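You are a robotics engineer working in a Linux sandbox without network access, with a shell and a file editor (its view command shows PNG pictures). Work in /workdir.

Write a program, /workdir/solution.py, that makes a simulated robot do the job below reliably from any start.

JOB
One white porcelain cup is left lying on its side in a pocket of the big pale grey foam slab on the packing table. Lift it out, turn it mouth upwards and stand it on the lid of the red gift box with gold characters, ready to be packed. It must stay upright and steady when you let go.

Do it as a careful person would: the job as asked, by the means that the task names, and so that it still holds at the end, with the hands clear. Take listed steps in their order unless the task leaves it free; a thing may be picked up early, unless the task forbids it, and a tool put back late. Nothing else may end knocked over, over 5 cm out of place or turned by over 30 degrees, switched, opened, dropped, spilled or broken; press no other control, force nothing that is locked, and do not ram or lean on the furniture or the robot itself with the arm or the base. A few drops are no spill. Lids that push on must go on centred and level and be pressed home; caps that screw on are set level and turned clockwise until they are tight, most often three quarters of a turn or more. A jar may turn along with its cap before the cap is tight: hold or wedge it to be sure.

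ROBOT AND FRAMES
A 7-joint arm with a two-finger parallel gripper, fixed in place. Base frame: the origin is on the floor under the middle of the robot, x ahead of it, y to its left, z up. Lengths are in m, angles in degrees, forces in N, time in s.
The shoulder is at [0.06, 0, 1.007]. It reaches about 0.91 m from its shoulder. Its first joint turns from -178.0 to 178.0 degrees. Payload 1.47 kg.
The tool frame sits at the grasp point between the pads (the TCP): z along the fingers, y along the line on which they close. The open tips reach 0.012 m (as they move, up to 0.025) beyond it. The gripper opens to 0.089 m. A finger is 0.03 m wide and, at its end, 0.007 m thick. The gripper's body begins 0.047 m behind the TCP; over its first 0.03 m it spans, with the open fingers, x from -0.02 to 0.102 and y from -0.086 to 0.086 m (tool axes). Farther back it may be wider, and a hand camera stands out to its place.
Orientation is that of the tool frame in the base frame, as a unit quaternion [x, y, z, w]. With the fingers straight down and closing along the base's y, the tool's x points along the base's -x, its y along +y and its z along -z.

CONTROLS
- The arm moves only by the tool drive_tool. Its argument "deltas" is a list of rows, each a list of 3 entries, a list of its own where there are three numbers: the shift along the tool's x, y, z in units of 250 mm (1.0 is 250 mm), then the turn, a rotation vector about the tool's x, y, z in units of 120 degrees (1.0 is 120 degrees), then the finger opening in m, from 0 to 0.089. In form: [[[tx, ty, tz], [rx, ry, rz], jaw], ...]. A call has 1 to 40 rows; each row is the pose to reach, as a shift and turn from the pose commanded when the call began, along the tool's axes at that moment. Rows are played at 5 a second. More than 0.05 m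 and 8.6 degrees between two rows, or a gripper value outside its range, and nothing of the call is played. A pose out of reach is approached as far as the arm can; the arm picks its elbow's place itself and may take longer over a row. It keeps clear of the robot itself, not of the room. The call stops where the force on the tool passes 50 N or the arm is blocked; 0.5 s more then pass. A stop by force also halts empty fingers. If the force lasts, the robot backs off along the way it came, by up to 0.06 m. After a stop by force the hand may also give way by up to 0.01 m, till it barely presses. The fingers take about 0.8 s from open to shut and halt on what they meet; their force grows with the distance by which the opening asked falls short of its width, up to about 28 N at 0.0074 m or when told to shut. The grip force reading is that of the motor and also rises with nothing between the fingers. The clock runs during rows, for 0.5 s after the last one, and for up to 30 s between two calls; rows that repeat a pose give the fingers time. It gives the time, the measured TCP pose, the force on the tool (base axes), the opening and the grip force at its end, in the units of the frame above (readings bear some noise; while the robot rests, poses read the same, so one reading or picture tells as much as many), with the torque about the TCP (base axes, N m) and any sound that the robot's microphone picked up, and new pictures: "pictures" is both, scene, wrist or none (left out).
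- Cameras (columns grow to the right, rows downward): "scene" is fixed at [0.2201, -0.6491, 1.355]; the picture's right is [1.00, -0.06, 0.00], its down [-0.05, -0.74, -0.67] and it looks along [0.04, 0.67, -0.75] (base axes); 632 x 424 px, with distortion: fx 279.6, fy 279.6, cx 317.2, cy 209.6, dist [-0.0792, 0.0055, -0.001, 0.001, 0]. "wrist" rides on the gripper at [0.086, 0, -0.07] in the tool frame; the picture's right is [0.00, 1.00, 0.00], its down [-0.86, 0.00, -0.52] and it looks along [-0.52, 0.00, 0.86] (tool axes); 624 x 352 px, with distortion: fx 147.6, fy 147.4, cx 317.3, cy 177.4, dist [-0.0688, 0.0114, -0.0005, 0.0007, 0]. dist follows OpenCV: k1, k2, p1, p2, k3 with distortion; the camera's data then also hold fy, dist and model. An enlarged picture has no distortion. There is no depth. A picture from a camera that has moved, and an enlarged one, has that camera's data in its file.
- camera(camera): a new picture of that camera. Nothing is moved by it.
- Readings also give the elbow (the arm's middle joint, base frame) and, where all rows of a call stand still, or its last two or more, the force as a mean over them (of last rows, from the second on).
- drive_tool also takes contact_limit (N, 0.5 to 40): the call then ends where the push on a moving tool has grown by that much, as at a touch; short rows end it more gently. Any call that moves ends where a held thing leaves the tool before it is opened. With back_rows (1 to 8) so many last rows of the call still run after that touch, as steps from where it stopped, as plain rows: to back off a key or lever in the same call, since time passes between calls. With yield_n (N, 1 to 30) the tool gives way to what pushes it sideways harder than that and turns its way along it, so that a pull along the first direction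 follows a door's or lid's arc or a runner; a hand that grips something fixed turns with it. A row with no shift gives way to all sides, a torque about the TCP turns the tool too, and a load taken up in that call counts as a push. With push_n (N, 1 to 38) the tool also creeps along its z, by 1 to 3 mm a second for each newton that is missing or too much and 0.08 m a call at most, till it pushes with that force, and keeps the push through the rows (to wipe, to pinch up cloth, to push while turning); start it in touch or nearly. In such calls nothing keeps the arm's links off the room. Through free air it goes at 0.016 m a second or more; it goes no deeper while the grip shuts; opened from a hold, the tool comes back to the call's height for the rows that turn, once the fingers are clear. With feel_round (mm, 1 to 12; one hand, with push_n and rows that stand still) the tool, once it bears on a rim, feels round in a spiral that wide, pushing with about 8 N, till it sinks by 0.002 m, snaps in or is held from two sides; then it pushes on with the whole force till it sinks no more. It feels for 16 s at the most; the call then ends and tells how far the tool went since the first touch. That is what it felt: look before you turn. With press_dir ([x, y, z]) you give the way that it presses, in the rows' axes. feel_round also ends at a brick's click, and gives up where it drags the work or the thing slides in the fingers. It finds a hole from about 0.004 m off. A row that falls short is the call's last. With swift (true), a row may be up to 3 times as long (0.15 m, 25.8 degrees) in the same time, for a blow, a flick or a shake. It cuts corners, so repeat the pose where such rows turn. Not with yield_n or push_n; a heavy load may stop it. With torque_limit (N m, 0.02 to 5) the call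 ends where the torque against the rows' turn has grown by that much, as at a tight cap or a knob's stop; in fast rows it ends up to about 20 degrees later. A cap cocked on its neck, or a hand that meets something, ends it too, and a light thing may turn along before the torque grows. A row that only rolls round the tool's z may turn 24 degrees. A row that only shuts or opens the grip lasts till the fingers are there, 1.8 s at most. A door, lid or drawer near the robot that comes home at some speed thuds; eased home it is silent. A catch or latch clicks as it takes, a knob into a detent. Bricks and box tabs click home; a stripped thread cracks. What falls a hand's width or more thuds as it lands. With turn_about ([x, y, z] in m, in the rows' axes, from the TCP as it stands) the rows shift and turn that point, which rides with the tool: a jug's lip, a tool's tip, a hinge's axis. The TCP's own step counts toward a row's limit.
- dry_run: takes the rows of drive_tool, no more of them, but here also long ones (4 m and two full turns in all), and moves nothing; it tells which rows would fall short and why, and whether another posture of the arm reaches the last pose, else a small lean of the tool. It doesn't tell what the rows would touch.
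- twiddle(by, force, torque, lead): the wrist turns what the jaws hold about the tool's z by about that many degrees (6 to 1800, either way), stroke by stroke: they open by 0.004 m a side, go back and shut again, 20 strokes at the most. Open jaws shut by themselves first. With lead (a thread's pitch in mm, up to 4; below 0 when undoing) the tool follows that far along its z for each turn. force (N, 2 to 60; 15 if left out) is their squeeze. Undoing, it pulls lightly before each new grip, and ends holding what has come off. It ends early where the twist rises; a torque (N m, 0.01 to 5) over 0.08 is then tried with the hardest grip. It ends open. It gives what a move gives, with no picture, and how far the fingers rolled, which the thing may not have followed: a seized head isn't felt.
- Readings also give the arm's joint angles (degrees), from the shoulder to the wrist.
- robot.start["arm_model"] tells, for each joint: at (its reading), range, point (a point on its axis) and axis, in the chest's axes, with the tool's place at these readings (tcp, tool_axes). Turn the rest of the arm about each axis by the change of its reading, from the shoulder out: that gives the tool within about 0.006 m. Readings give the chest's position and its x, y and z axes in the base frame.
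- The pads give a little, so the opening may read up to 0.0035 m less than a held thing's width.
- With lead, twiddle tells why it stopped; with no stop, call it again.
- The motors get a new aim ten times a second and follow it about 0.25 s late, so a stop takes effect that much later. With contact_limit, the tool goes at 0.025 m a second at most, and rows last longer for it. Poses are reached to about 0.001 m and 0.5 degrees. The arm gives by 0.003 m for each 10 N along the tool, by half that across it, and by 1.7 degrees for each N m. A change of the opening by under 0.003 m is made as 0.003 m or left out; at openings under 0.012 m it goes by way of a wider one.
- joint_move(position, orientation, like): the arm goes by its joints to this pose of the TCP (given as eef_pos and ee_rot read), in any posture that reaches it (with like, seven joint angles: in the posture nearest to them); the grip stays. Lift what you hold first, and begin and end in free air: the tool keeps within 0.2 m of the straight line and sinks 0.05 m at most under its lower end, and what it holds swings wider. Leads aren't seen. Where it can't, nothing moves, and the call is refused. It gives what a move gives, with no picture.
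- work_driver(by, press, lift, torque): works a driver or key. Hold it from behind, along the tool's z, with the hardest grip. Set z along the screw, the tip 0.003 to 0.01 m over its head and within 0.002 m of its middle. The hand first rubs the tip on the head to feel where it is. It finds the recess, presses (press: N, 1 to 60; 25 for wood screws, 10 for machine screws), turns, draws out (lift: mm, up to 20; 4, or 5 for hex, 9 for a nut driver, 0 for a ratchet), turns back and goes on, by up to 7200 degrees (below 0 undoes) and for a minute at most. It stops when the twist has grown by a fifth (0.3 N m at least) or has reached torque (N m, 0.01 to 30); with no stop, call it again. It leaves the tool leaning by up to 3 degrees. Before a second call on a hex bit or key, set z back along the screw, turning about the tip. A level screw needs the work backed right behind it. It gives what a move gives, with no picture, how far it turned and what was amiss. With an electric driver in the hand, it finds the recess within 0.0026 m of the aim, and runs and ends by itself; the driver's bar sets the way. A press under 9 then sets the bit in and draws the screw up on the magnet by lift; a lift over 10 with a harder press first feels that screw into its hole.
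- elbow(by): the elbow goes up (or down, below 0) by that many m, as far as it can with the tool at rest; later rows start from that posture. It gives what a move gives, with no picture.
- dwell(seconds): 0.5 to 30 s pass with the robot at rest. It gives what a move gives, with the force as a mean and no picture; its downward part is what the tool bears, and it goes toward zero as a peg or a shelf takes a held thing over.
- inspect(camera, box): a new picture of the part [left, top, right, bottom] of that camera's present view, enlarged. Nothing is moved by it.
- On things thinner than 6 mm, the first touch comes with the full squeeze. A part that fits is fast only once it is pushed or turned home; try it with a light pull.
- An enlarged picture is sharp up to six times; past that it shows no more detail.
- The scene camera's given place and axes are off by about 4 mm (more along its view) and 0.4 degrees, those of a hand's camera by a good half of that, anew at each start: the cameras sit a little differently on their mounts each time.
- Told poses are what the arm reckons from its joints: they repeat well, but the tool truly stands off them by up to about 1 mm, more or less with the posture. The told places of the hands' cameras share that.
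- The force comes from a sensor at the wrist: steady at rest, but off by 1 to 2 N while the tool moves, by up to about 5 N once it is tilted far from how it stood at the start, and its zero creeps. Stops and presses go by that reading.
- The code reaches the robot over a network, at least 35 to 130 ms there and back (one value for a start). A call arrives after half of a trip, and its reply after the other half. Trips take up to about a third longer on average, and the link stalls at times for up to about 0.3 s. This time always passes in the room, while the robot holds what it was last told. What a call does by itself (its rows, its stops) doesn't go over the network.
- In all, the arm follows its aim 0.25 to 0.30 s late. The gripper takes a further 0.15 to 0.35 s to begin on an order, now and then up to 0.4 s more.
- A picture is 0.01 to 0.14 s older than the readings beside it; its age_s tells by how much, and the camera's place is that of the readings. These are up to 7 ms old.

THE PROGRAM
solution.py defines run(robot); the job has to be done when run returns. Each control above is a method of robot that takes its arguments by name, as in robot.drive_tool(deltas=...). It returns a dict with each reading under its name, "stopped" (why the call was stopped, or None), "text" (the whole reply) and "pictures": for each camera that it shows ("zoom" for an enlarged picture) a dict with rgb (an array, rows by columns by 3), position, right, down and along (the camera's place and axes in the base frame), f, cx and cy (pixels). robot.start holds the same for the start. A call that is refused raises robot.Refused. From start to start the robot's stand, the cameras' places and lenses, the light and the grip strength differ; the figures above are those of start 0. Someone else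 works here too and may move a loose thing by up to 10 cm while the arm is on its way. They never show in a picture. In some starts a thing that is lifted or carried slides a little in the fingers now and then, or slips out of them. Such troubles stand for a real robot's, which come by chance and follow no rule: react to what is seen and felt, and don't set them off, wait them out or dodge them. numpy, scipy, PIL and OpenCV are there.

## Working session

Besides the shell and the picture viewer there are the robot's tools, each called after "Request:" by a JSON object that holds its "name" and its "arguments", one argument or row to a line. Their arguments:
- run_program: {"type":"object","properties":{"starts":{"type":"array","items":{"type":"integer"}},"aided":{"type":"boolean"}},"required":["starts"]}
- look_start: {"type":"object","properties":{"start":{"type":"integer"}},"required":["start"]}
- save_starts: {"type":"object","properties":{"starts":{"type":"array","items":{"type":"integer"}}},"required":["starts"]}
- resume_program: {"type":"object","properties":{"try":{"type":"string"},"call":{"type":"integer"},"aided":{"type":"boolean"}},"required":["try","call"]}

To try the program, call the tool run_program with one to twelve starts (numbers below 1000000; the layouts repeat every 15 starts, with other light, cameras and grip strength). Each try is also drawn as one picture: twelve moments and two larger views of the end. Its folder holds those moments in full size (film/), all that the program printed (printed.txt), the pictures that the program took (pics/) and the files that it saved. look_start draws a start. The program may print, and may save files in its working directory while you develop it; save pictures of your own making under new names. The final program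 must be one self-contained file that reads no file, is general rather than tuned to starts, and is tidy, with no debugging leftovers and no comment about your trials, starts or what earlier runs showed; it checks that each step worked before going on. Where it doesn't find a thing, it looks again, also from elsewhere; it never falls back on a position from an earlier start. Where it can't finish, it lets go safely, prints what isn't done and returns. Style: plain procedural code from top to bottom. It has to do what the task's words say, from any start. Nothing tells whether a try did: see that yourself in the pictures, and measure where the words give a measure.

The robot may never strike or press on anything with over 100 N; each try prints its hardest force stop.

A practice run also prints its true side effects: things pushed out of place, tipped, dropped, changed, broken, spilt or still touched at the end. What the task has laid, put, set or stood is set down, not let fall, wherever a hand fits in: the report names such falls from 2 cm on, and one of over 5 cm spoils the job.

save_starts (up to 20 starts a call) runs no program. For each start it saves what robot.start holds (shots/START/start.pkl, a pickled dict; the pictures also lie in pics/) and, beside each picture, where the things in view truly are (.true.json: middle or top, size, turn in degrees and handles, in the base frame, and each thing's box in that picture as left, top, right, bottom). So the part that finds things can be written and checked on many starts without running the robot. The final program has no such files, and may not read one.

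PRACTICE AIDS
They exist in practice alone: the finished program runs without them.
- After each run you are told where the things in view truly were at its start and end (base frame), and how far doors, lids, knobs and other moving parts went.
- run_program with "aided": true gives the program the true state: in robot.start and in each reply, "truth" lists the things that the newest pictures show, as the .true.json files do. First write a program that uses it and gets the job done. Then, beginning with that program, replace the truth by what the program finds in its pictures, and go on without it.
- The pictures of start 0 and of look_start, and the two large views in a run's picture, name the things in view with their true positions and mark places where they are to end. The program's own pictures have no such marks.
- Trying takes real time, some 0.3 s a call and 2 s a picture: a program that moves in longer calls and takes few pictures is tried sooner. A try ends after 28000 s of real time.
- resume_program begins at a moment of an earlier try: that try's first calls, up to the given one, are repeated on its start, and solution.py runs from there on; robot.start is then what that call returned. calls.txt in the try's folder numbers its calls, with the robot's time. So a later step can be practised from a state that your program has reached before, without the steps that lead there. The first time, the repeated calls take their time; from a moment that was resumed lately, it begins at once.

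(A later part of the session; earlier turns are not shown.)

View /workdir/runs/006_start18/film.png

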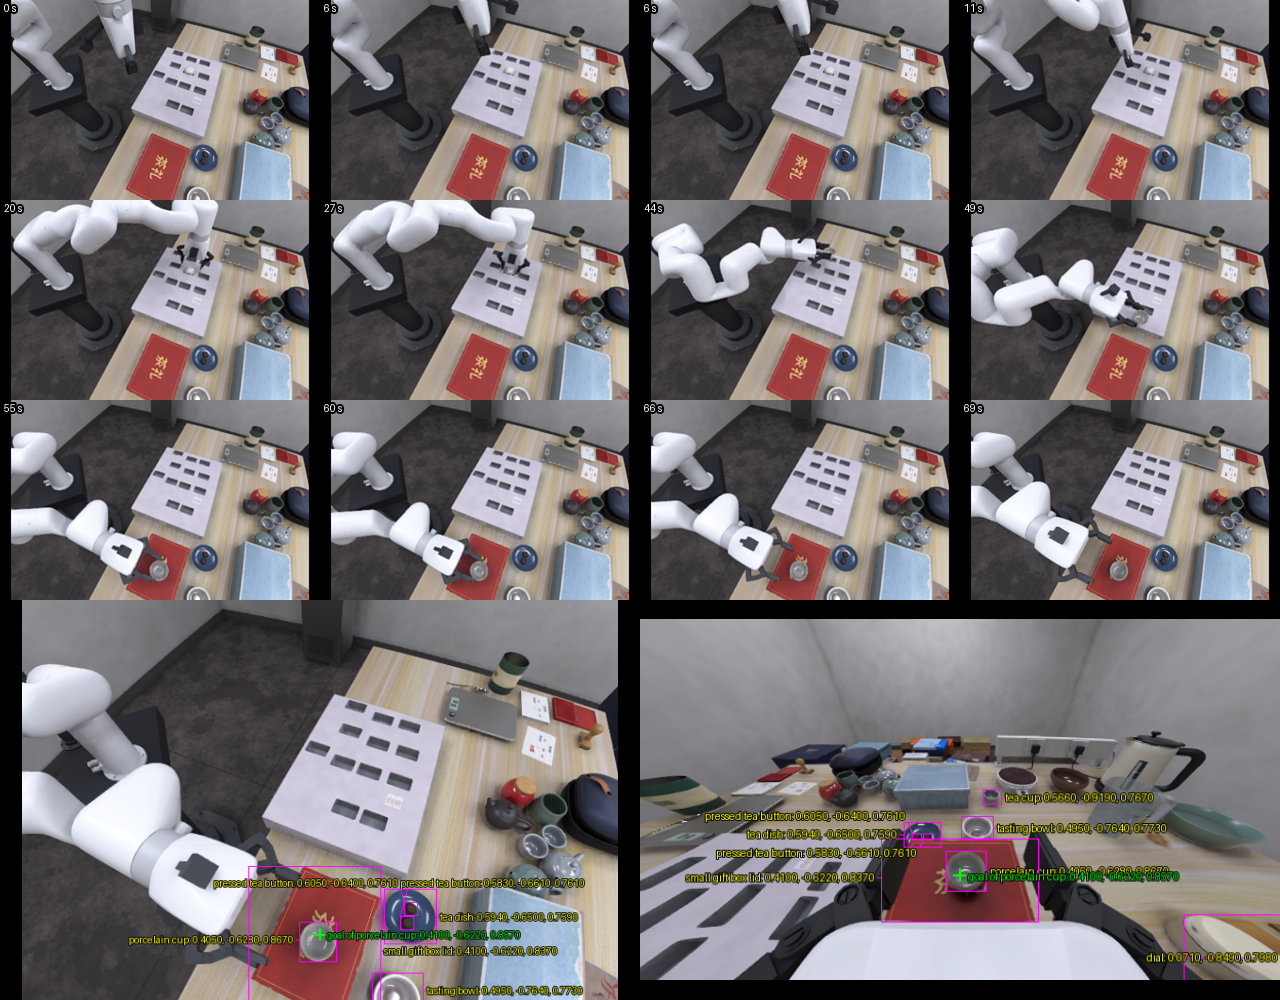

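Request:
{"name": "run_program", "arguments": {
  "starts": [20,21,22,23,24,25,26,27,28,29,30,31]
}}

```text
start 20: the program ran to its end; ended at 192 s after 104 calls; force stops 0; side effects: none; picture: runs/007_start20/film.png
truly, at the start (base frame, m): porcelain cup middle [0.65, -0.259, 0.803], turned 115.0 degrees; small gift box lid middle [0.34, -0.622, 0.837], turned -135.0 degrees
truly, at the end (base frame, m): porcelain cup middle [0.338, -0.617, 0.867], turned -29.0 degrees; small gift box lid middle [0.34, -0.622, 0.837], turned -135.0 degrees; tasting bowl middle [0.424, -0.764, 0.773], turned -135.0 degrees; pressed tea button middle [0.513, -0.661, 0.761], turned -135.0 degrees; tea dish middle [0.523, -0.65, 0.759], turned -135.0 degrees; pressed tea button middle [0.534, -0.64, 0.761], turned -135.0 degrees; foam insert middle [0.583, -0.308, 0.778], turned -45.0 degrees; dial middle [0.0, -0.849, 0.798], turned to 0.0 degrees (shut 0.0, open 355.0)
truly, parts that move: tea scale tare button slides from 0 (shut) to 2 (open) mm: -0 at the start, -0 to -0 on the way, -0 at the end; dial turns from 0 (shut) to 355 (open) degrees: 0 at the start, 0 to 0 on the way, 0 at the end
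Done: the cup stands mouth up on the lid.

start 21: the program ran to its end; ended at 81 s after 50 calls; force stops 0; side effects: none; picture: runs/007_start21/film.png
truly, at the start (base frame, m): porcelain cup middle [0.721, -0.259, 0.803], turned 115.0 degrees; small gift box lid middle [0.41, -0.622, 0.837], turned -135.0 degrees
truly, at the end (base frame, m): porcelain cup middle [0.408, -0.62, 0.867], turned -29.0 degrees; small gift box lid middle [0.41, -0.622, 0.837], turned -135.0 degrees; tasting bowl middle [0.495, -0.764, 0.773], turned -135.0 degrees; pressed tea button middle [0.583, -0.661, 0.761], turned -135.0 degrees; tea dish middle [0.594, -0.65, 0.759], turned -135.0 degrees; pressed tea button middle [0.605, -0.64, 0.761], turned -135.0 degrees; dial middle [0.071, -0.849, 0.798], turned to 0.0 degrees (shut 0.0, open 355.0); foam insert middle [0.655, -0.309, 0.778], turned -45.0 degrees; tea cup middle [0.566, -0.919, 0.767], turned -135.0 degrees
truly, parts that move: tea scale tare button slides from 0 (shut) to 2 (open) mm: -0 at the start, -0 to -0 on the way, -0 at the end; turntable key slides from 0 (shut) to 2 (open) mm: -0 at the start, -0 to -0 on the way, -0 at the end; dial turns from 0 (shut) to 355 (open) degrees: 0 at the start, 0 to 0 on the way, 0 at the end
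Done: the cup stands mouth up on the lid.

start 22: the program ran to its end; ended at 70 s after 40 calls; force stops 0; side effects: none; picture: runs/007_start22/film.png
truly, at the start (base frame, m): porcelain cup middle [0.685, -0.224, 0.803], turned 115.0 degrees; small gift box lid middle [0.375, -0.587, 0.837], turned -135.0 degrees; small gift box middle [0.375, -0.587, 0.798], turned -135.0 degrees
truly, at the end (base frame, m): porcelain cup middle [0.375, -0.581, 0.867], turned -30.0 degrees; small gift box lid middle [0.375, -0.587, 0.837], turned -135.0 degrees; small gift box middle [0.375, -0.587, 0.798], turned -135.0 degrees; tasting bowl middle [0.46, -0.728, 0.773], turned -135.0 degrees; pressed tea button middle [0.548, -0.626, 0.761], turned -135.0 degrees; tea dish middle [0.559, -0.615, 0.759], turned -135.0 degrees; pressed tea button middle [0.569, -0.604, 0.761], turned -135.0 degrees; foam insert middle [0.62, -0.273, 0.778], turned -45.0 degrees
truly, parts that move: tea scale tare button slides from 0 (shut) to 2 (open) mm: -0 at the start, -0 to -0 on the way, -0 at the end; dial turns from 0 (shut) to 355 (open) degrees: 0 at the start, 0 to 0 on the way, 0 at the end
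Done: the cup stands mouth up on the lid.

start 23: the program ran to its end; ended at 234 s after 132 calls; force stops 0; side effects: none; picture: runs/007_start23/film.png
truly, at the start (base frame, m): porcelain cup middle [0.65, -0.259, 0.803], turned 115.0 degrees; small gift box lid middle [0.34, -0.622, 0.837], turned -135.0 degrees; foam insert middle [0.585, -0.309, 0.778], turned -45.0 degrees
truly, at the end (base frame, m): porcelain cup middle [0.647, -0.258, 0.817], turned 61.0 degrees; small gift box lid middle [0.34, -0.622, 0.837], turned -135.0 degrees; foam insert middle [0.583, -0.308, 0.778], turned -45.0 degrees; tea scale middle [1.039, -0.233, 0.759], turned -135.0 degrees; clay teapot lid middle [0.844, -0.544, 0.807], turned -135.0 degrees
truly, parts that move: tea scale tare button slides from 0 (shut) to 2 (open) mm: -0 at the start, -0 to -0 on the way, -0 at the end; turntable key slides from 0 (shut) to 2 (open) mm: -0 at the start, -0 to -0 on the way, -0 at the end; dial turns from 0 (shut) to 355 (open) degrees: 0 at the start, 0 to 0 on the way, 0 at the end
Not done: the cup lies mouth down, and one grip cannot turn it up.

start 24: the program ran to its end; ended at 194 s after 104 calls; force stops 0; side effects: none; picture: runs/007_start24/film.png
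truly, at the start (base frame, m): porcelain cup middle [0.65, -0.259, 0.803], turned 115.0 degrees; small gift box lid middle [0.34, -0.622, 0.837], turned -135.0 degrees; foam insert middle [0.585, -0.309, 0.778], turned -45.0 degrees
truly, at the end (base frame, m): porcelain cup middle [0.339, -0.621, 0.867], turned -30.0 degrees; small gift box lid middle [0.34, -0.622, 0.837], turned -135.0 degrees; tasting bowl middle [0.424, -0.764, 0.773], turned -135.0 degrees; pressed tea button middle [0.513, -0.661, 0.761], turned -135.0 degrees; tea dish middle [0.523, -0.65, 0.759], turned -135.0 degrees; pressed tea button middle [0.534, -0.64, 0.761], turned -135.0 degrees; foam insert middle [0.584, -0.309, 0.778], turned -45.0 degrees; dial middle [0.0, -0.849, 0.798], turned to 0.0 degrees (shut 0.0, open 355.0); tea cup middle [0.495, -0.919, 0.767], turned -135.0 degrees
truly, parts that move: tea scale tare button slides from 0 (shut) to 2 (open) mm: -0 at the start, -0 to -0 on the way, -0 at the end; dial turns from 0 (shut) to 355 (open) degrees: 0 at the start, 0 to 0 on the way, 0 at the end
Done: the cup stands mouth up on the lid.

start 25: the program ran to its end; ended at 66 s after 40 calls; force stops 0; side effects: none; picture: runs/007_start25/film.png
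truly, at the start (base frame, m): porcelain cup middle [0.65, -0.259, 0.803], turned 115.0 degrees; small gift box lid middle [0.339, -0.622, 0.837], turned -135.0 degrees; foam insert middle [0.585, -0.309, 0.778], turned -45.0 degrees
truly, at the end (base frame, m): porcelain cup middle [0.332, -0.629, 0.867], turned -29.0 degrees; small gift box lid middle [0.339, -0.622, 0.837], turned -135.0 degrees; small gift box middle [0.339, -0.622, 0.798], turned -135.0 degrees; tasting bowl middle [0.424, -0.764, 0.773], turned -135.0 degrees; pressed tea button middle [0.513, -0.661, 0.761], turned -135.0 degrees; tea dish middle [0.523, -0.651, 0.759], turned -135.0 degrees; pressed tea button middle [0.534, -0.64, 0.761], turned -135.0 degrees; dial middle [0.0, -0.849, 0.798], turned to 0.0 degrees (shut 0.0, open 355.0); tea cup middle [0.495, -0.919, 0.767], turned -135.0 degrees
truly, parts that move: tea scale tare button slides from 0 (shut) to 2 (open) mm: -0 at the start, -0 to -0 on the way, -0 at the end; dial turns from 0 (shut) to 355 (open) degrees: 0 at the start, 0 to 0 on the way, 0 at the end
Done: the cup stands mouth up on the lid.

start 26: the program ran to its end; ended at 72 s after 44 calls; force stops 0; side effects: none; picture: runs/007_start26/film.png
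truly, at the start (base frame, m): porcelain cup middle [0.65, -0.259, 0.803], turned 115.0 degrees; small gift box lid middle [0.34, -0.622, 0.837], turned -135.0 degrees
truly, at the end (base frame, m): porcelain cup middle [0.337, -0.628, 0.867], turned -28.0 degrees; small gift box lid middle [0.34, -0.622, 0.837], turned -135.0 degrees; small gift box middle [0.34, -0.622, 0.798], turned -135.0 degrees; tasting bowl middle [0.424, -0.764, 0.773], turned -135.0 degrees; pressed tea button middle [0.513, -0.661, 0.761], turned -135.0 degrees; tea dish middle [0.523, -0.65, 0.759], turned -135.0 degrees; pressed tea button middle [0.534, -0.64, 0.761], turned -135.0 degrees; dial middle [0.0, -0.849, 0.798], turned to 0.0 degrees (shut 0.0, open 355.0); tea cup middle [0.495, -0.919, 0.767], turned -135.0 degrees
truly, parts that move: tea scale tare button slides from 0 (shut) to 2 (open) mm: -0 at the start, -0 to -0 on the way, -0 at the end; dial turns from 0 (shut) to 355 (open) degrees: 0 at the start, 0 to 0 on the way, 0 at the end
Done: the cup stands mouth up on the lid.

start 27: the program ran to its end; ended at 41 s after 33 calls; force stops 0; side effects: none; picture: runs/007_start27/film.png
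truly, at the start (base frame, m): porcelain cup middle [0.65, -0.259, 0.803], turned 115.0 degrees; small gift box lid middle [0.339, -0.622, 0.837], turned -135.0 degrees; foam insert middle [0.585, -0.309, 0.778], turned -45.0 degrees
truly, at the end (base frame, m): porcelain cup middle [0.65, -0.259, 0.803], turned 115.0 degrees; small gift box lid middle [0.339, -0.622, 0.837], turned -135.0 degrees; foam insert middle [0.585, -0.309, 0.778], turned -45.0 degrees; clay teapot lid middle [0.844, -0.544, 0.807], turned -135.0 degrees; clay teapot middle [0.849, -0.552, 0.777], turned 119.0 degrees; cork stopper middle [0.914, -0.513, 0.816], turned -135.0 degrees; tea caddy middle [0.914, -0.513, 0.782], turned -135.0 degrees; tea scale tare button middle [0.94, -0.211, 0.769], slid to -0.0 (shut 0.0, open 0.002); tea cup middle [0.861, -0.64, 0.767], turned -135.0 degrees; pressed tea button middle [0.534, -0.64, 0.761], turned -135.0 degrees; tea jar middle [0.952, -0.58, 0.783], turned -135.0 degrees; teapot lid middle [0.784, -0.699, 0.812], turned -63.0 degrees; tea dish middle [0.523, -0.651, 0.759], turned -135.0 degrees; teapot middle [0.791, -0.706, 0.779], turned 137.0 degrees; pressed tea button middle [0.513, -0.661, 0.761], turned -135.0 degrees; chipped tea cup middle [0.923, -0.641, 0.767], turned -135.0 degrees
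truly, parts that move: tea scale tare button slides from 0 (shut) to 2 (open) mm: -0 at the start, -0 to -0 on the way, -0 at the end
Not done: the cup was not found.

start 28: the program ran to its end; ended at 80 s after 44 calls; force stops 0; side effects: none; picture: runs/007_start28/film.png
truly, at the start (base frame, m): porcelain cup middle [0.65, -0.259, 0.803], turned 115.0 degrees; small gift box lid middle [0.34, -0.622, 0.837], turned -135.0 degrees; foam insert middle [0.585, -0.309, 0.778], turned -45.0 degrees
truly, at the end (base frame, m): porcelain cup middle [0.335, -0.633, 0.867], turned -29.0 degrees; small gift box lid middle [0.34, -0.622, 0.837], turned -135.0 degrees; small gift box middle [0.34, -0.622, 0.798], turned -135.0 degrees; tasting bowl middle [0.424, -0.764, 0.773], turned -135.0 degrees; pressed tea button middle [0.513, -0.661, 0.761], turned -135.0 degrees; tea dish middle [0.523, -0.65, 0.759], turned -135.0 degrees; pressed tea button middle [0.534, -0.64, 0.761], turned -135.0 degrees; dial middle [0.0, -0.849, 0.798], turned to 0.0 degrees (shut 0.0, open 355.0); tea cup middle [0.495, -0.919, 0.767], turned -135.0 degrees
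truly, parts that move: tea scale tare button slides from 0 (shut) to 2 (open) mm: -0 at the start, -0 to -0 on the way, -0 at the end; turntable key slides from 0 (shut) to 2 (open) mm: -0 at the start, -0 to -0 on the way, -0 at the end; dial turns from 0 (shut) to 355 (open) degrees: 0 at the start, 0 to 0 on the way, 0 at the end
Done: the cup stands mouth up on the lid.

start 29: the program ran to its end; ended at 188 s after 104 calls; force stops 0; side effects: none; picture: runs/007_start29/film.png
truly, at the start (base frame, m): porcelain cup middle [0.65, -0.259, 0.803], turned 115.0 degrees; small gift box lid middle [0.34, -0.622, 0.837], turned -135.0 degrees; foam insert middle [0.585, -0.309, 0.778], turned -45.0 degrees
truly, at the end (base frame, m): porcelain cup middle [0.335, -0.631, 0.867], turned -30.0 degrees; small gift box lid middle [0.34, -0.622, 0.837], turned -135.0 degrees; small gift box middle [0.34, -0.622, 0.798], turned -135.0 degrees; tasting bowl middle [0.424, -0.764, 0.773], turned -135.0 degrees; pressed tea button middle [0.513, -0.661, 0.761], turned -135.0 degrees; tea dish middle [0.523, -0.65, 0.759], turned -135.0 degrees; pressed tea button middle [0.534, -0.64, 0.761], turned -135.0 degrees; dial middle [0.0, -0.849, 0.798], turned to 0.0 degrees (shut 0.0, open 355.0); tea cup middle [0.495, -0.919, 0.767], turned -135.0 degrees
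truly, parts that move: tea scale tare button slides from 0 (shut) to 2 (open) mm: -0 at the start, -0 to -0 on the way, -0 at the end; turntable key slides from 0 (shut) to 2 (open) mm: -0 at the start, -0 to -0 on the way, -0 at the end; dial turns from 0 (shut) to 355 (open) degrees: 0 at the start, 0 to 0 on the way, 0 at the end
Done: the cup stands mouth up on the lid.

start 30: the program ran to its end; ended at 318 s after 176 calls; force stops 0; side effects: none; picture: runs/007_start30/film.png
truly, at the start (base frame, m): porcelain cup middle [0.721, -0.259, 0.803], turned 115.0 degrees; small gift box lid middle [0.41, -0.622, 0.837], turned -135.0 degrees
truly, at the end (base frame, m): porcelain cup middle [0.405, -0.632, 0.867], turned -31.0 degrees; small gift box lid middle [0.41, -0.622, 0.837], turned -135.0 degrees; tasting bowl middle [0.495, -0.764, 0.773], turned -135.0 degrees; pressed tea button middle [0.583, -0.661, 0.761], turned -135.0 degrees; tea dish middle [0.594, -0.65, 0.759], turned -135.0 degrees; pressed tea button middle [0.605, -0.64, 0.761], turned -135.0 degrees; dial middle [0.071, -0.849, 0.798], turned to 0.0 degrees (shut 0.0, open 355.0); tea cup middle [0.566, -0.919, 0.767], turned -135.0 degrees
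truly, parts that move: tea scale tare button slides from 0 (shut) to 2 (open) mm: -0 at the start, -0 to -0 on the way, -0 at the end; dial turns from 0 (shut) to 355 (open) degrees: 0 at the start, 0 to 0 on the way, 0 at the end
Done: the cup stands mouth up on the lid.

start 31: the program ran to its end; ended at 69 s after 40 calls; force stops 0; side effects: none; picture: runs/007_start31/film.png
truly, at the start (base frame, m): porcelain cup middle [0.685, -0.224, 0.803], turned 115.0 degrees; small gift box lid middle [0.375, -0.587, 0.837], turned -135.0 degrees; small gift box middle [0.375, -0.587, 0.798], turned -135.0 degrees
truly, at the end (base frame, m): porcelain cup middle [0.37, -0.595, 0.867], turned -31.0 degrees; small gift box lid middle [0.375, -0.587, 0.837], turned -135.0 degrees; tasting bowl middle [0.46, -0.728, 0.773], turned -135.0 degrees; pressed tea button middle [0.548, -0.626, 0.761], turned -135.0 degrees; tea dish middle [0.559, -0.615, 0.759], turned -135.0 degrees; pressed tea button middle [0.569, -0.604, 0.761], turned -135.0 degrees; dial middle [0.036, -0.813, 0.798], turned to 0.0 degrees (shut 0.0, open 355.0); tea cup middle [0.531, -0.884, 0.767], turned -135.0 degrees
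truly, parts that move: tea scale tare button slides from 0 (shut) to 2 (open) mm: -0 at the start, -0 to -0 on the way, -0 at the end; dial turns from 0 (shut) to 355 (open) degrees: 0 at the start, 0 to 0 on the way, 0 at the end
Done: the cup stands mouth up on the lid.
```

```bash
cd /workdir; wc -l dev/p*.py; cat dev/p0_head.py dev/p1_see.py
```

```text
   39 dev/p0_head.py
  322 dev/p1_see.py
  222 dev/p2_move.py
  198 dev/p3_job.py
   31 dev/p9_log.py
  812 total
"""Take the porcelain cup out of the foam slab and stand it on the red gift box.

The pocket leaves only the upper half of the cup free, so the fingertips rest on
the foam and pinch it across the rim from above. The hand then swings up to
nearly level, which turns the mouth upwards, and lowers the cup until it touches
the lid. Lengths are in m, angles in degrees, forces in N.
"""
import itertools

import cv2
import numpy as np
from scipy.optimize import least_squares
from scipy.spatial import ConvexHull
from scipy.spatial.transform import Rotation

UP = np.array([0.0, 0.0, 1.0])

# The cup's outside as (height above its middle, radius), from foot to rim.
CUP_PROFILE = np.array([
    (-16.5, 12.9), (-15.5, 15.8), (-13.5, 18.7), (-10.5, 21.4), (-6.5, 23.7),
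    (-1.5, 25.6), (4.5, 27.2), (10.5, 28.4), (14.0, 27.7), (16.5, 26.9)]) / 1000
CUP_HALF_HEIGHT = CUP_PROFILE[-1, 0]
POCKET_AREA = 0.062 * 0.040
SLAB_AREA = 0.33 * 0.44
# Length, width and level of the lid's top, the lid's lower edge and the box's bottom.
BOX_LEVELS = np.array([(0.200, 0.150, 0.0), (0.200, 0.150, -0.026), (0.192, 0.142, -0.100)])
BENCH_HEIGHT = 0.8      # rough working height, only to aim the first look
MIN_SUPPORT = 0.52      # share of the cup's edges that a picture has to bear out

SHOULDER = np.array([0.06, 0.0])
CAMERA_IN_TOOL = np.array([0.086, 0.0, -0.07])
FINGERS_DOWN = np.diag([1.0, -1.0, -1.0])
TIP_REACH = 0.020       # of the fingertips beyond the TCP at the cup's width
OPEN, NARROW, SHUT = 0.089, 0.070, 0.035
CARRY_RADIUS = 0.69     # nearer the shoulder, the wrist cannot hold the hand level
LOOK_PITCH = 17         # of the hand while its camera looks down
ATTEMPTS = 5

STATE = {}              # the robot's latest readings, and "jaw": the opening asked for


# ---------------------------------------------------------------- cameras

def unit(vector):
    return vector / np.linalg.norm(vector, axis=-1, keepdims=True)


def camera_axes(pic):
    return np.array([pic["right"], pic["down"], pic["along"]], float)


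def lens(pic):
    matrix = np.array([[pic["f"], 0, pic["cx"]], [0, pic.get("fy", pic["f"]), pic["cy"]], [0, 0, 1]])
    return matrix, np.array(pic.get("dist", np.zeros(5)), float)


def project(pic, points):
    """Pixels of points in the base frame."""
    local = (np.atleast_2d(points) - pic["position"]) @ camera_axes(pic).T
    local[:, 2] = np.maximum(local[:, 2], 1e-3)
    if "dist" not in pic:
        return local[:, :2] / local[:, 2:] * pic["f"] + [pic["cx"], pic["cy"]]
    return cv2.projectPoints(local, np.zeros(3), np.zeros(3), *lens(pic))[0][:, 0]


def rays(pic, pixels):
    """Directions in the base frame along which these pixels look."""
    until = (cv2.TERM_CRITERIA_COUNT, 30, 0)
    pixels = np.asarray(pixels, float).reshape(-1, 1, 2)
    flat = cv2.undistortPointsIter(pixels, *lens(pic), None, None, until)[:, 0]
    return unit(np.column_stack([flat, np.ones(len(flat))]) @ camera_axes(pic))


def on_level(pic, pixels, height):
    """Where these pixels lie on a level plane, as x and y."""
    ray = rays(pic, pixels)
    reach = (pic["position"][2] - height) / np.maximum(-ray[:, 2:], 0.05)
    return pic["position"][:2] + reach * ray[:, :2]


def area(polygon):
    return cv2.contourArea(np.float32(polygon))


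def inside(polygon, point):
    """How far a point is inside a polygon; below zero outside it."""
    return cv2.pointPolygonTest(np.float32(polygon), (float(point[0]), float(point[1])), True)


def spaced(loop, measure, step):
    """Points round a closed loop, evenly spaced as measured on a matching loop."""
    loop, measure = np.vstack([loop, loop[:1]]), np.vstack([measure, measure[:1]])
    way = np.append(0, np.cumsum(np.linalg.norm(np.diff(measure, axis=0), axis=1)))
    return np.column_stack([np.interp(np.arange(0, way[-1], step), way, column) for column in loop.T])


def colours(pic, blur):
    """Logarithmic brightness, redness and yellowness of each pixel."""
    logs = np.log(cv2.GaussianBlur(pic["rgb"].astype(np.float32), (0, 0), blur) + 12)
    return np.dstack([logs.mean(axis=2), logs[..., 0] - logs[..., 1], logs[..., 1] - logs[..., 2]])


# ---------------------------------------------------------------- the foam slab

def slab_in(pic, height):
    """The pale patch with the most pocket-sized holes, as pixels and its tint, or None."""
    pale = cv2.GaussianBlur(pic["rgb"], (0, 0), 0.8).min(axis=2)
    found = []
    for level in range(70, 250, 10):
        contours, tree = cv2.findContours(np.uint8(pale > level), cv2.RETR_CCOMP, cv2.CHAIN_APPROX_SIMPLE)
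        for index, outer in enumerate(contours):
            if tree[0, index, 3] >= 0 or cv2.contourArea(outer) < 1000:
                continue
            if not 0.25 < area(on_level(pic, cv2.convexHull(outer), height)) / SLAB_AREA < 2.2:
                continue
            pockets = []
            for child in np.flatnonzero(tree[0, :, 3] == index):
                hole = np.float32(on_level(pic, contours[child], height))
                middle, sides, _ = cv2.minAreaRect(hole)
                if 0.4 < area(hole) / POCKET_AREA < 2.2 and area(hole) > 0.7 * sides[0] * sides[1]:
                    pockets.append([*middle, height])
            if len(pockets) >= 4:
                found.append((len(pockets), level, cv2.convexHull(outer), np.array(pockets)))
    if not found:
        return None
    most = max(item[0] for item in found)
    good = [item for item in found if item[0] >= most - 1]
    _, level, outline, pockets = good[len(good) // 2]
    top = cv2.fillConvexPoly(np.zeros(pale.shape, np.uint8), outline, 1).astype(bool) & (pale > level)
    return {"outline": outline, "pockets": project(pic, pockets),
            "tint": np.median(colours(pic, 1.0)[top], axis=0)[1:]}


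def measure_slab(pair, height):
    """The slab's top, from the height at which its pockets coincide in two pictures."""
    seen = [slab_in(pic, height) for pic in pair]
    if None in seen:
        return None
    heights = height + np.arange(-0.15, 0.15, 0.001)
    matches = []
    for level in heights:
        first, second = (on_level(pic, item["pockets"], level) for pic, item in zip(pair, seen))
        gaps = np.linalg.norm(first[:, None] - second[None], axis=2).min(axis=1)
        matches.append(np.exp(-(gaps / 0.004) ** 2).sum())
    if max(matches) < 3:
        return None
    top = heights[np.argmax(matches)]
    outline = np.vstack([on_level(pic, item["outline"], top) for pic, item in zip(pair, seen)])
    outline = cv2.convexHull(np.float32(outline))[:, 0]
    return {"middle": np.append(cv2.minAreaRect(outline)[0], top), "outline": outline, "tint": seen[0]["tint"]}


# ---------------------------------------------------------------- the gift box

def red_patches(pic, height):
    """The red patches, each with its outline on a level plane and its share of gold."""
    _, redness, yellowness = np.moveaxis(colours(pic, 0.7), 2, 0)
    red = cv2.morphologyEx(np.uint8((redness > 0.68) & (yellowness < 0.3)), cv2.MORPH_OPEN, np.ones((3, 3)))
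    patches = []
    for contour in cv2.findContours(red, cv2.RETR_EXTERNAL, cv2.CHAIN_APPROX_SIMPLE)[0]:
        if cv2.contourArea(contour) < 80 or rays(pic, contour)[:, 2].max() > -0.12:
            continue
        filled = cv2.drawContours(np.zeros_like(red), [contour], 0, 1, cv2.FILLED).astype(bool)
        outline = on_level(pic, contour, height)
        patches.append({"outline": outline, "middle": outline.mean(axis=0), "pixels": filled.sum(),
                        "gold": np.mean(yellowness[filled] > 0.3)})
    return patches


def red_hull(patches, near):
    """Points round all the red near a place, or None if there is too little of it."""
    parts = [item["outline"] for item in patches if np.linalg.norm(item["middle"] - near) < 0.25]
    if not parts:
        return None
    hull = cv2.convexHull(np.float32(np.vstack(parts)))[:, 0]
    return spaced(hull, hull, 0.008) if area(hull) > 0.006 else None


def box_corners(box):
    """Corners of the box, the lid's top first. A box is x, y, z of the lid's middle and its turn."""
    signs = np.array([(-0.5, -0.5, 1), (0.5, -0.5, 1), (0.5, 0.5, 1), (-0.5, 0.5, 1)])
    corners = (BOX_LEVELS[:, None] * signs).reshape(-1, 3)
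    return box[:3] + Rotation.from_euler("z", box[3], degrees=True).apply(corners)


def outline_gaps(box, outlines, height):
    """How far the points of the seen outlines lie outside the box's silhouette."""
    gaps = []
    for eye, points in outlines:
        sight = box_corners(box) - eye
        shadow = eye[:2] + sight[:, :2] * (height - eye[2]) / np.minimum(sight[:, 2:], -0.01)
        sides = ConvexHull(shadow).equations
        gaps.append((points @ sides[:, :2].T + sides[:, 2]).max(axis=1))
    return np.concatenate(gaps)


def fit_box(pics, known=None):
    """The box that fits the red in the pictures, or None. A known box lends its height."""
    height = BENCH_HEIGHT if known is None else known[2]
    patches = [red_patches(pic, height) for pic in pics]
    if known is None:
        lids = [item for some in patches for item in some if area(item["outline"]) > 0.012 and item["gold"] > 0.008]
        if not lids:
            return None
        near = max(lids, key=lambda item: item["pixels"])["middle"]
    else:
        near = known[:2]
    hulls = [red_hull(some, near) for some in patches]
    outlines = [(pic["position"], hull) for pic, hull in zip(pics, hulls) if hull is not None]
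    if len(outlines) < (2 if known is None else 1):
        return None

    def misfit(box):
        # Red outside the box counts in full; an outline inside it may be that of something in front.
        gaps = outline_gaps(box, outlines, height) / 0.003
        gaps = np.where(gaps < 0, 0.7 * np.arctan(gaps), np.arcsinh(gaps))
        return np.append(gaps, (box[2] - height) / (0.1 if known is None else 0.0002))

    middle = np.vstack([points for _, points in outlines]).mean(axis=0)
    guesses = [[*middle, height, turn] for turn in range(0, 180, 30)] + ([] if known is None else [known])
    fits = [least_squares(misfit, guess, x_scale=[0.01, 0.01, 0.01, 5], max_nfev=40) for guess in guesses]
    box = min(fits, key=lambda fit: fit.cost).x
    gaps = outline_gaps(box, outlines, height)
    return box if np.mean(np.abs(gaps) < 0.006) > 0.4 and np.mean(gaps > 0.015) < 0.1 else None


def box_in_place(pic, box):
    """Whether a view that the hand half hides still agrees with the box."""
    hull = red_hull(red_patches(pic, box[2]), box[:2])
    return (hull is not None and outline_gaps(box, [(pic["position"], hull)], box[2]).max() < 0.022
            and max(inside(hull, corner) for corner in box_corners(box)[:4]) > -0.028)


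# ---------------------------------------------------------------- the cup

def cream_spots(pair, tint, height):
    """Places where two pictures agree on a cup-sized cream spot, likeliest first."""
    spots = []
    for pic in pair:
        brightness, redness, yellowness = np.moveaxis(colours(pic, 1.5) - [0, *tint], 2, 0)
        cream = (yellowness > 0.055) & (yellowness < 0.2) & (redness < 0.02) & (redness > -0.08)
        cream &= brightness > np.percentile(brightness, 90) - 0.8
        metre = pic["f"] / (pic["position"][2] - height)
        disc = cv2.getStructuringElement(cv2.MORPH_ELLIPSE, (int(0.014 * metre) | 1,) * 2)
        cream = cv2.morphologyEx(np.uint8(cream), cv2.MORPH_CLOSE, np.ones((5, 5)))
        cream = cv2.morphologyEx(cream, cv2.MORPH_OPEN, disc)
        spots.append([])
        for contour in cv2.findContours(cream, cv2.RETR_EXTERNAL, cv2.CHAIN_APPROX_SIMPLE)[0]:
            outline = np.float32(on_level(pic, contour, height))
            middle, radius = cv2.minEnclosingCircle(outline)
            if 0.013 < radius < 0.045:
                filled = cv2.drawContours(np.zeros_like(cream), [contour], 0, 1, cv2.FILLED).astype(bool)
                merit = np.median(yellowness[filled]) * min(area(outline), 0.001)
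                spots[-1].append((unit(np.append(middle, height) - pic["position"]), merit))
    places = []
    eyes = np.array([pic["position"] for pic in pair])
    for first, first_merit in spots[0]:
        for second, second_merit in spots[1]:
            reach = np.linalg.lstsq(np.column_stack([first, -second]), eyes[1] - eyes[0], rcond=None)[0]
            ends = eyes + reach[:, None] * [first, second]
            if np.linalg.norm(ends[0] - ends[1]) < 0.012 and abs(ends[0, 2] - height) < 0.1:
                places.append((first_merit + second_merit, ends.mean(axis=0)))
    return [place for _, place in sorted(places, key=lambda item: -item[0])]


def edge_distances(pic, point):
    """For twelve edge directions, each pixel's distance to such an edge, in m at the point."""
    channels = colours(pic, 1.6) * np.float32([1, 2, 3])
    dx, dy = (cv2.Sobel(channels, cv2.CV_32F, *order, scale=1 / 8) for order in ((1, 0), (0, 1)))
    xx, xy, yy = (dx * dx).sum(axis=2), (dx * dy).sum(axis=2), (dy * dy).sum(axis=2)
    angle = 0.5 * np.arctan2(2 * xy, xx - yy)
    strength = 1e4 * np.sqrt(np.hypot(2 * xy, xx - yy))
    low = max(50.0, 1.6 * np.median(strength))
    edges = cv2.Canny(np.int16(strength * np.cos(angle)), np.int16(strength * np.sin(angle)),
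                      low, 2 * low, L2gradient=True) > 0
    pixel = (point - pic["position"]) @ pic["along"] / pic["f"]
    maps = [cv2.distanceTransform(np.uint8(~(edges & (np.cos(2 * angle - step * np.pi / 6) > 0.75))), cv2.DIST_L2, 3)
            for step in range(12)]
    return {**pic, "gaps": np.array(maps) * np.float32(pixel), "pixel": pixel}


def cup_edges(view, centre, axis, floor):
    """Evenly spaced points on the cup's silhouette and near rim, with pixels and normals."""
    first = unit(np.cross(axis, np.eye(3)[np.argmin(np.abs(axis))]))
    turn = np.linspace(0, 2 * np.pi, 60, endpoint=False)[:, None]
    ring = np.cos(turn) * first + np.sin(turn) * np.cross(axis, first)
    surface = centre + CUP_PROFILE[:, :1, None] * axis + CUP_PROFILE[:, 1:, None] * ring
    rim, surface = surface[-1], surface.reshape(-1, 3)
    hull = surface[cv2.convexHull(np.float32(project(view, surface)), returnPoints=False)[:, 0]]
    silhouette = spaced(hull, project(view, hull), 0.003 / view["pixel"])
    sight = unit(view["position"] - rim)
    near = (sight @ axis > 0.05) & ((sight * ring).sum(axis=1) > 0.15)
    loops = [project(view, silhouette), project(view, rim)]
    steps = np.vstack([np.roll(loop, -1, axis=0) - np.roll(loop, 1, axis=0) for loop in loops])
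    points = np.vstack([silhouette, rim])
    shown = np.append(np.ones(len(silhouette), bool), near) & (points[:, 2] > floor)
    return points[shown], np.vstack(loops)[shown], unit(steps[shown] @ [[0, -1], [1, 0]])


def edge_gaps(view, pixels, normals):
    """Distances from pixels (..., n, 2) to the nearest edge across their normals (n, 2)."""
    steps = np.round(np.arctan2(normals[:, 1], normals[:, 0]) * 12 / np.pi).astype(int) % 12
    _, rows, columns = view["gaps"].shape
    pixels = np.clip(pixels + 0.5, 0, [columns - 1, rows - 1]).astype(np.int32)
    return view["gaps"][steps, pixels[..., 1], pixels[..., 0]]


def refine_cup(views, centre, axis, floor):
    """Pull a cup pose onto the edges; also gives each edge point's support, 0 to 1."""
    for reach in (0.004, 0.003, 0.002, 0.002, 0.0012, 0.0012, 0.001):
        slopes, offsets = [np.diag([0.2, 0.2, 0.2, 0.005, 0.005, 0.005])], [np.zeros(6)]
        for view in views:
            points, pixels, normals = cup_edges(view, centre, axis, floor)
            across = np.linspace(-reach, reach, 21)[:, None]
            gaps = edge_gaps(view, pixels + across[..., None] / view["pixel"] * normals, normals)
            best = np.argmin(gaps + 0.25 * np.abs(across), axis=0)
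            offset = across[best, 0]
            weight = (gaps[best, np.arange(len(best))] < 0.0005) / (1 + (2 * offset / reach) ** 2)
            outward = normals @ camera_axes(view)[:2]
            sight = points - view["position"]
            outward -= np.outer((outward * sight).sum(axis=1) / (sight @ view["along"]), view["along"])
            slopes.append(weight[:, None] * np.hstack([outward, np.cross(points - centre, outward)]))
            offsets.append(weight * offset)
        change = np.linalg.lstsq(np.vstack(slopes), np.concatenate(offsets), rcond=None)[0]
        centre, axis = centre + change[:3], Rotation.from_rotvec(change[3:]).apply(axis)
    gaps = [edge_gaps(view, *cup_edges(view, centre, axis, floor)[1:]) for view in views]
    return centre, axis, np.exp(-(np.concatenate(gaps) / 0.0009) ** 2)


def fit_cup(pics, centre, axis=None, floor=0.0):
    """The cup near this place in enlarged pictures, or None.

    The axis points from foot to mouth; if one is given, poses near it are
    preferred. What lies below the height `floor` counts as hidden.
    """
    views = [edge_distances(pic, centre) for pic in pics]
    count = np.arange(300)
    axes = Rotation.from_euler("yz", np.column_stack([np.arccos(1 - (count + 0.5) / 150), 2.4 * count])).apply(UP)
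    if axis is not None:
        axes = np.vstack([axis, axes[axes @ axis > np.cos(np.radians(45))]])

    def doubt(place, direction):
        if axis is None:
            return 0.0
        return 100 * (1 - direction @ axis) + np.sum((place - centre) ** 2, axis=-1) / 0.005 ** 2

    places = centre + 0.003 * np.mgrid[-4:5, -4:5, -6:5].reshape(3, -1).T
    shifts = [(project(view, places) - project(view, centre))[:, None] for view in views]
    guesses = []
    for direction in axes:
        score = np.zeros(len(places)) - doubt(places, direction)
        for view, shift in zip(views, shifts):
            _, pixels, normals = cup_edges(view, centre, direction, floor)
            score += (np.exp(-(edge_gaps(view, pixels + shift, normals) / 0.0015) ** 2) - 0.45).sum(axis=1)
        guesses += [(score[index], places[index], direction) for index in np.argsort(-score)[:3]]
    guesses.sort(key=lambda item: -item[0])
    fits = [refine_cup(views, place, direction, floor) for _, place, direction in guesses[:24]]
    place, direction, support = max(fits, key=lambda item: (item[2] - 0.35).sum() - doubt(*item[:2]))
    if len(support) < 20 * len(views) or support.mean() < MIN_SUPPORT:
        return None
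    return {"centre": place, "axis": direction, "support": support.mean()}
```

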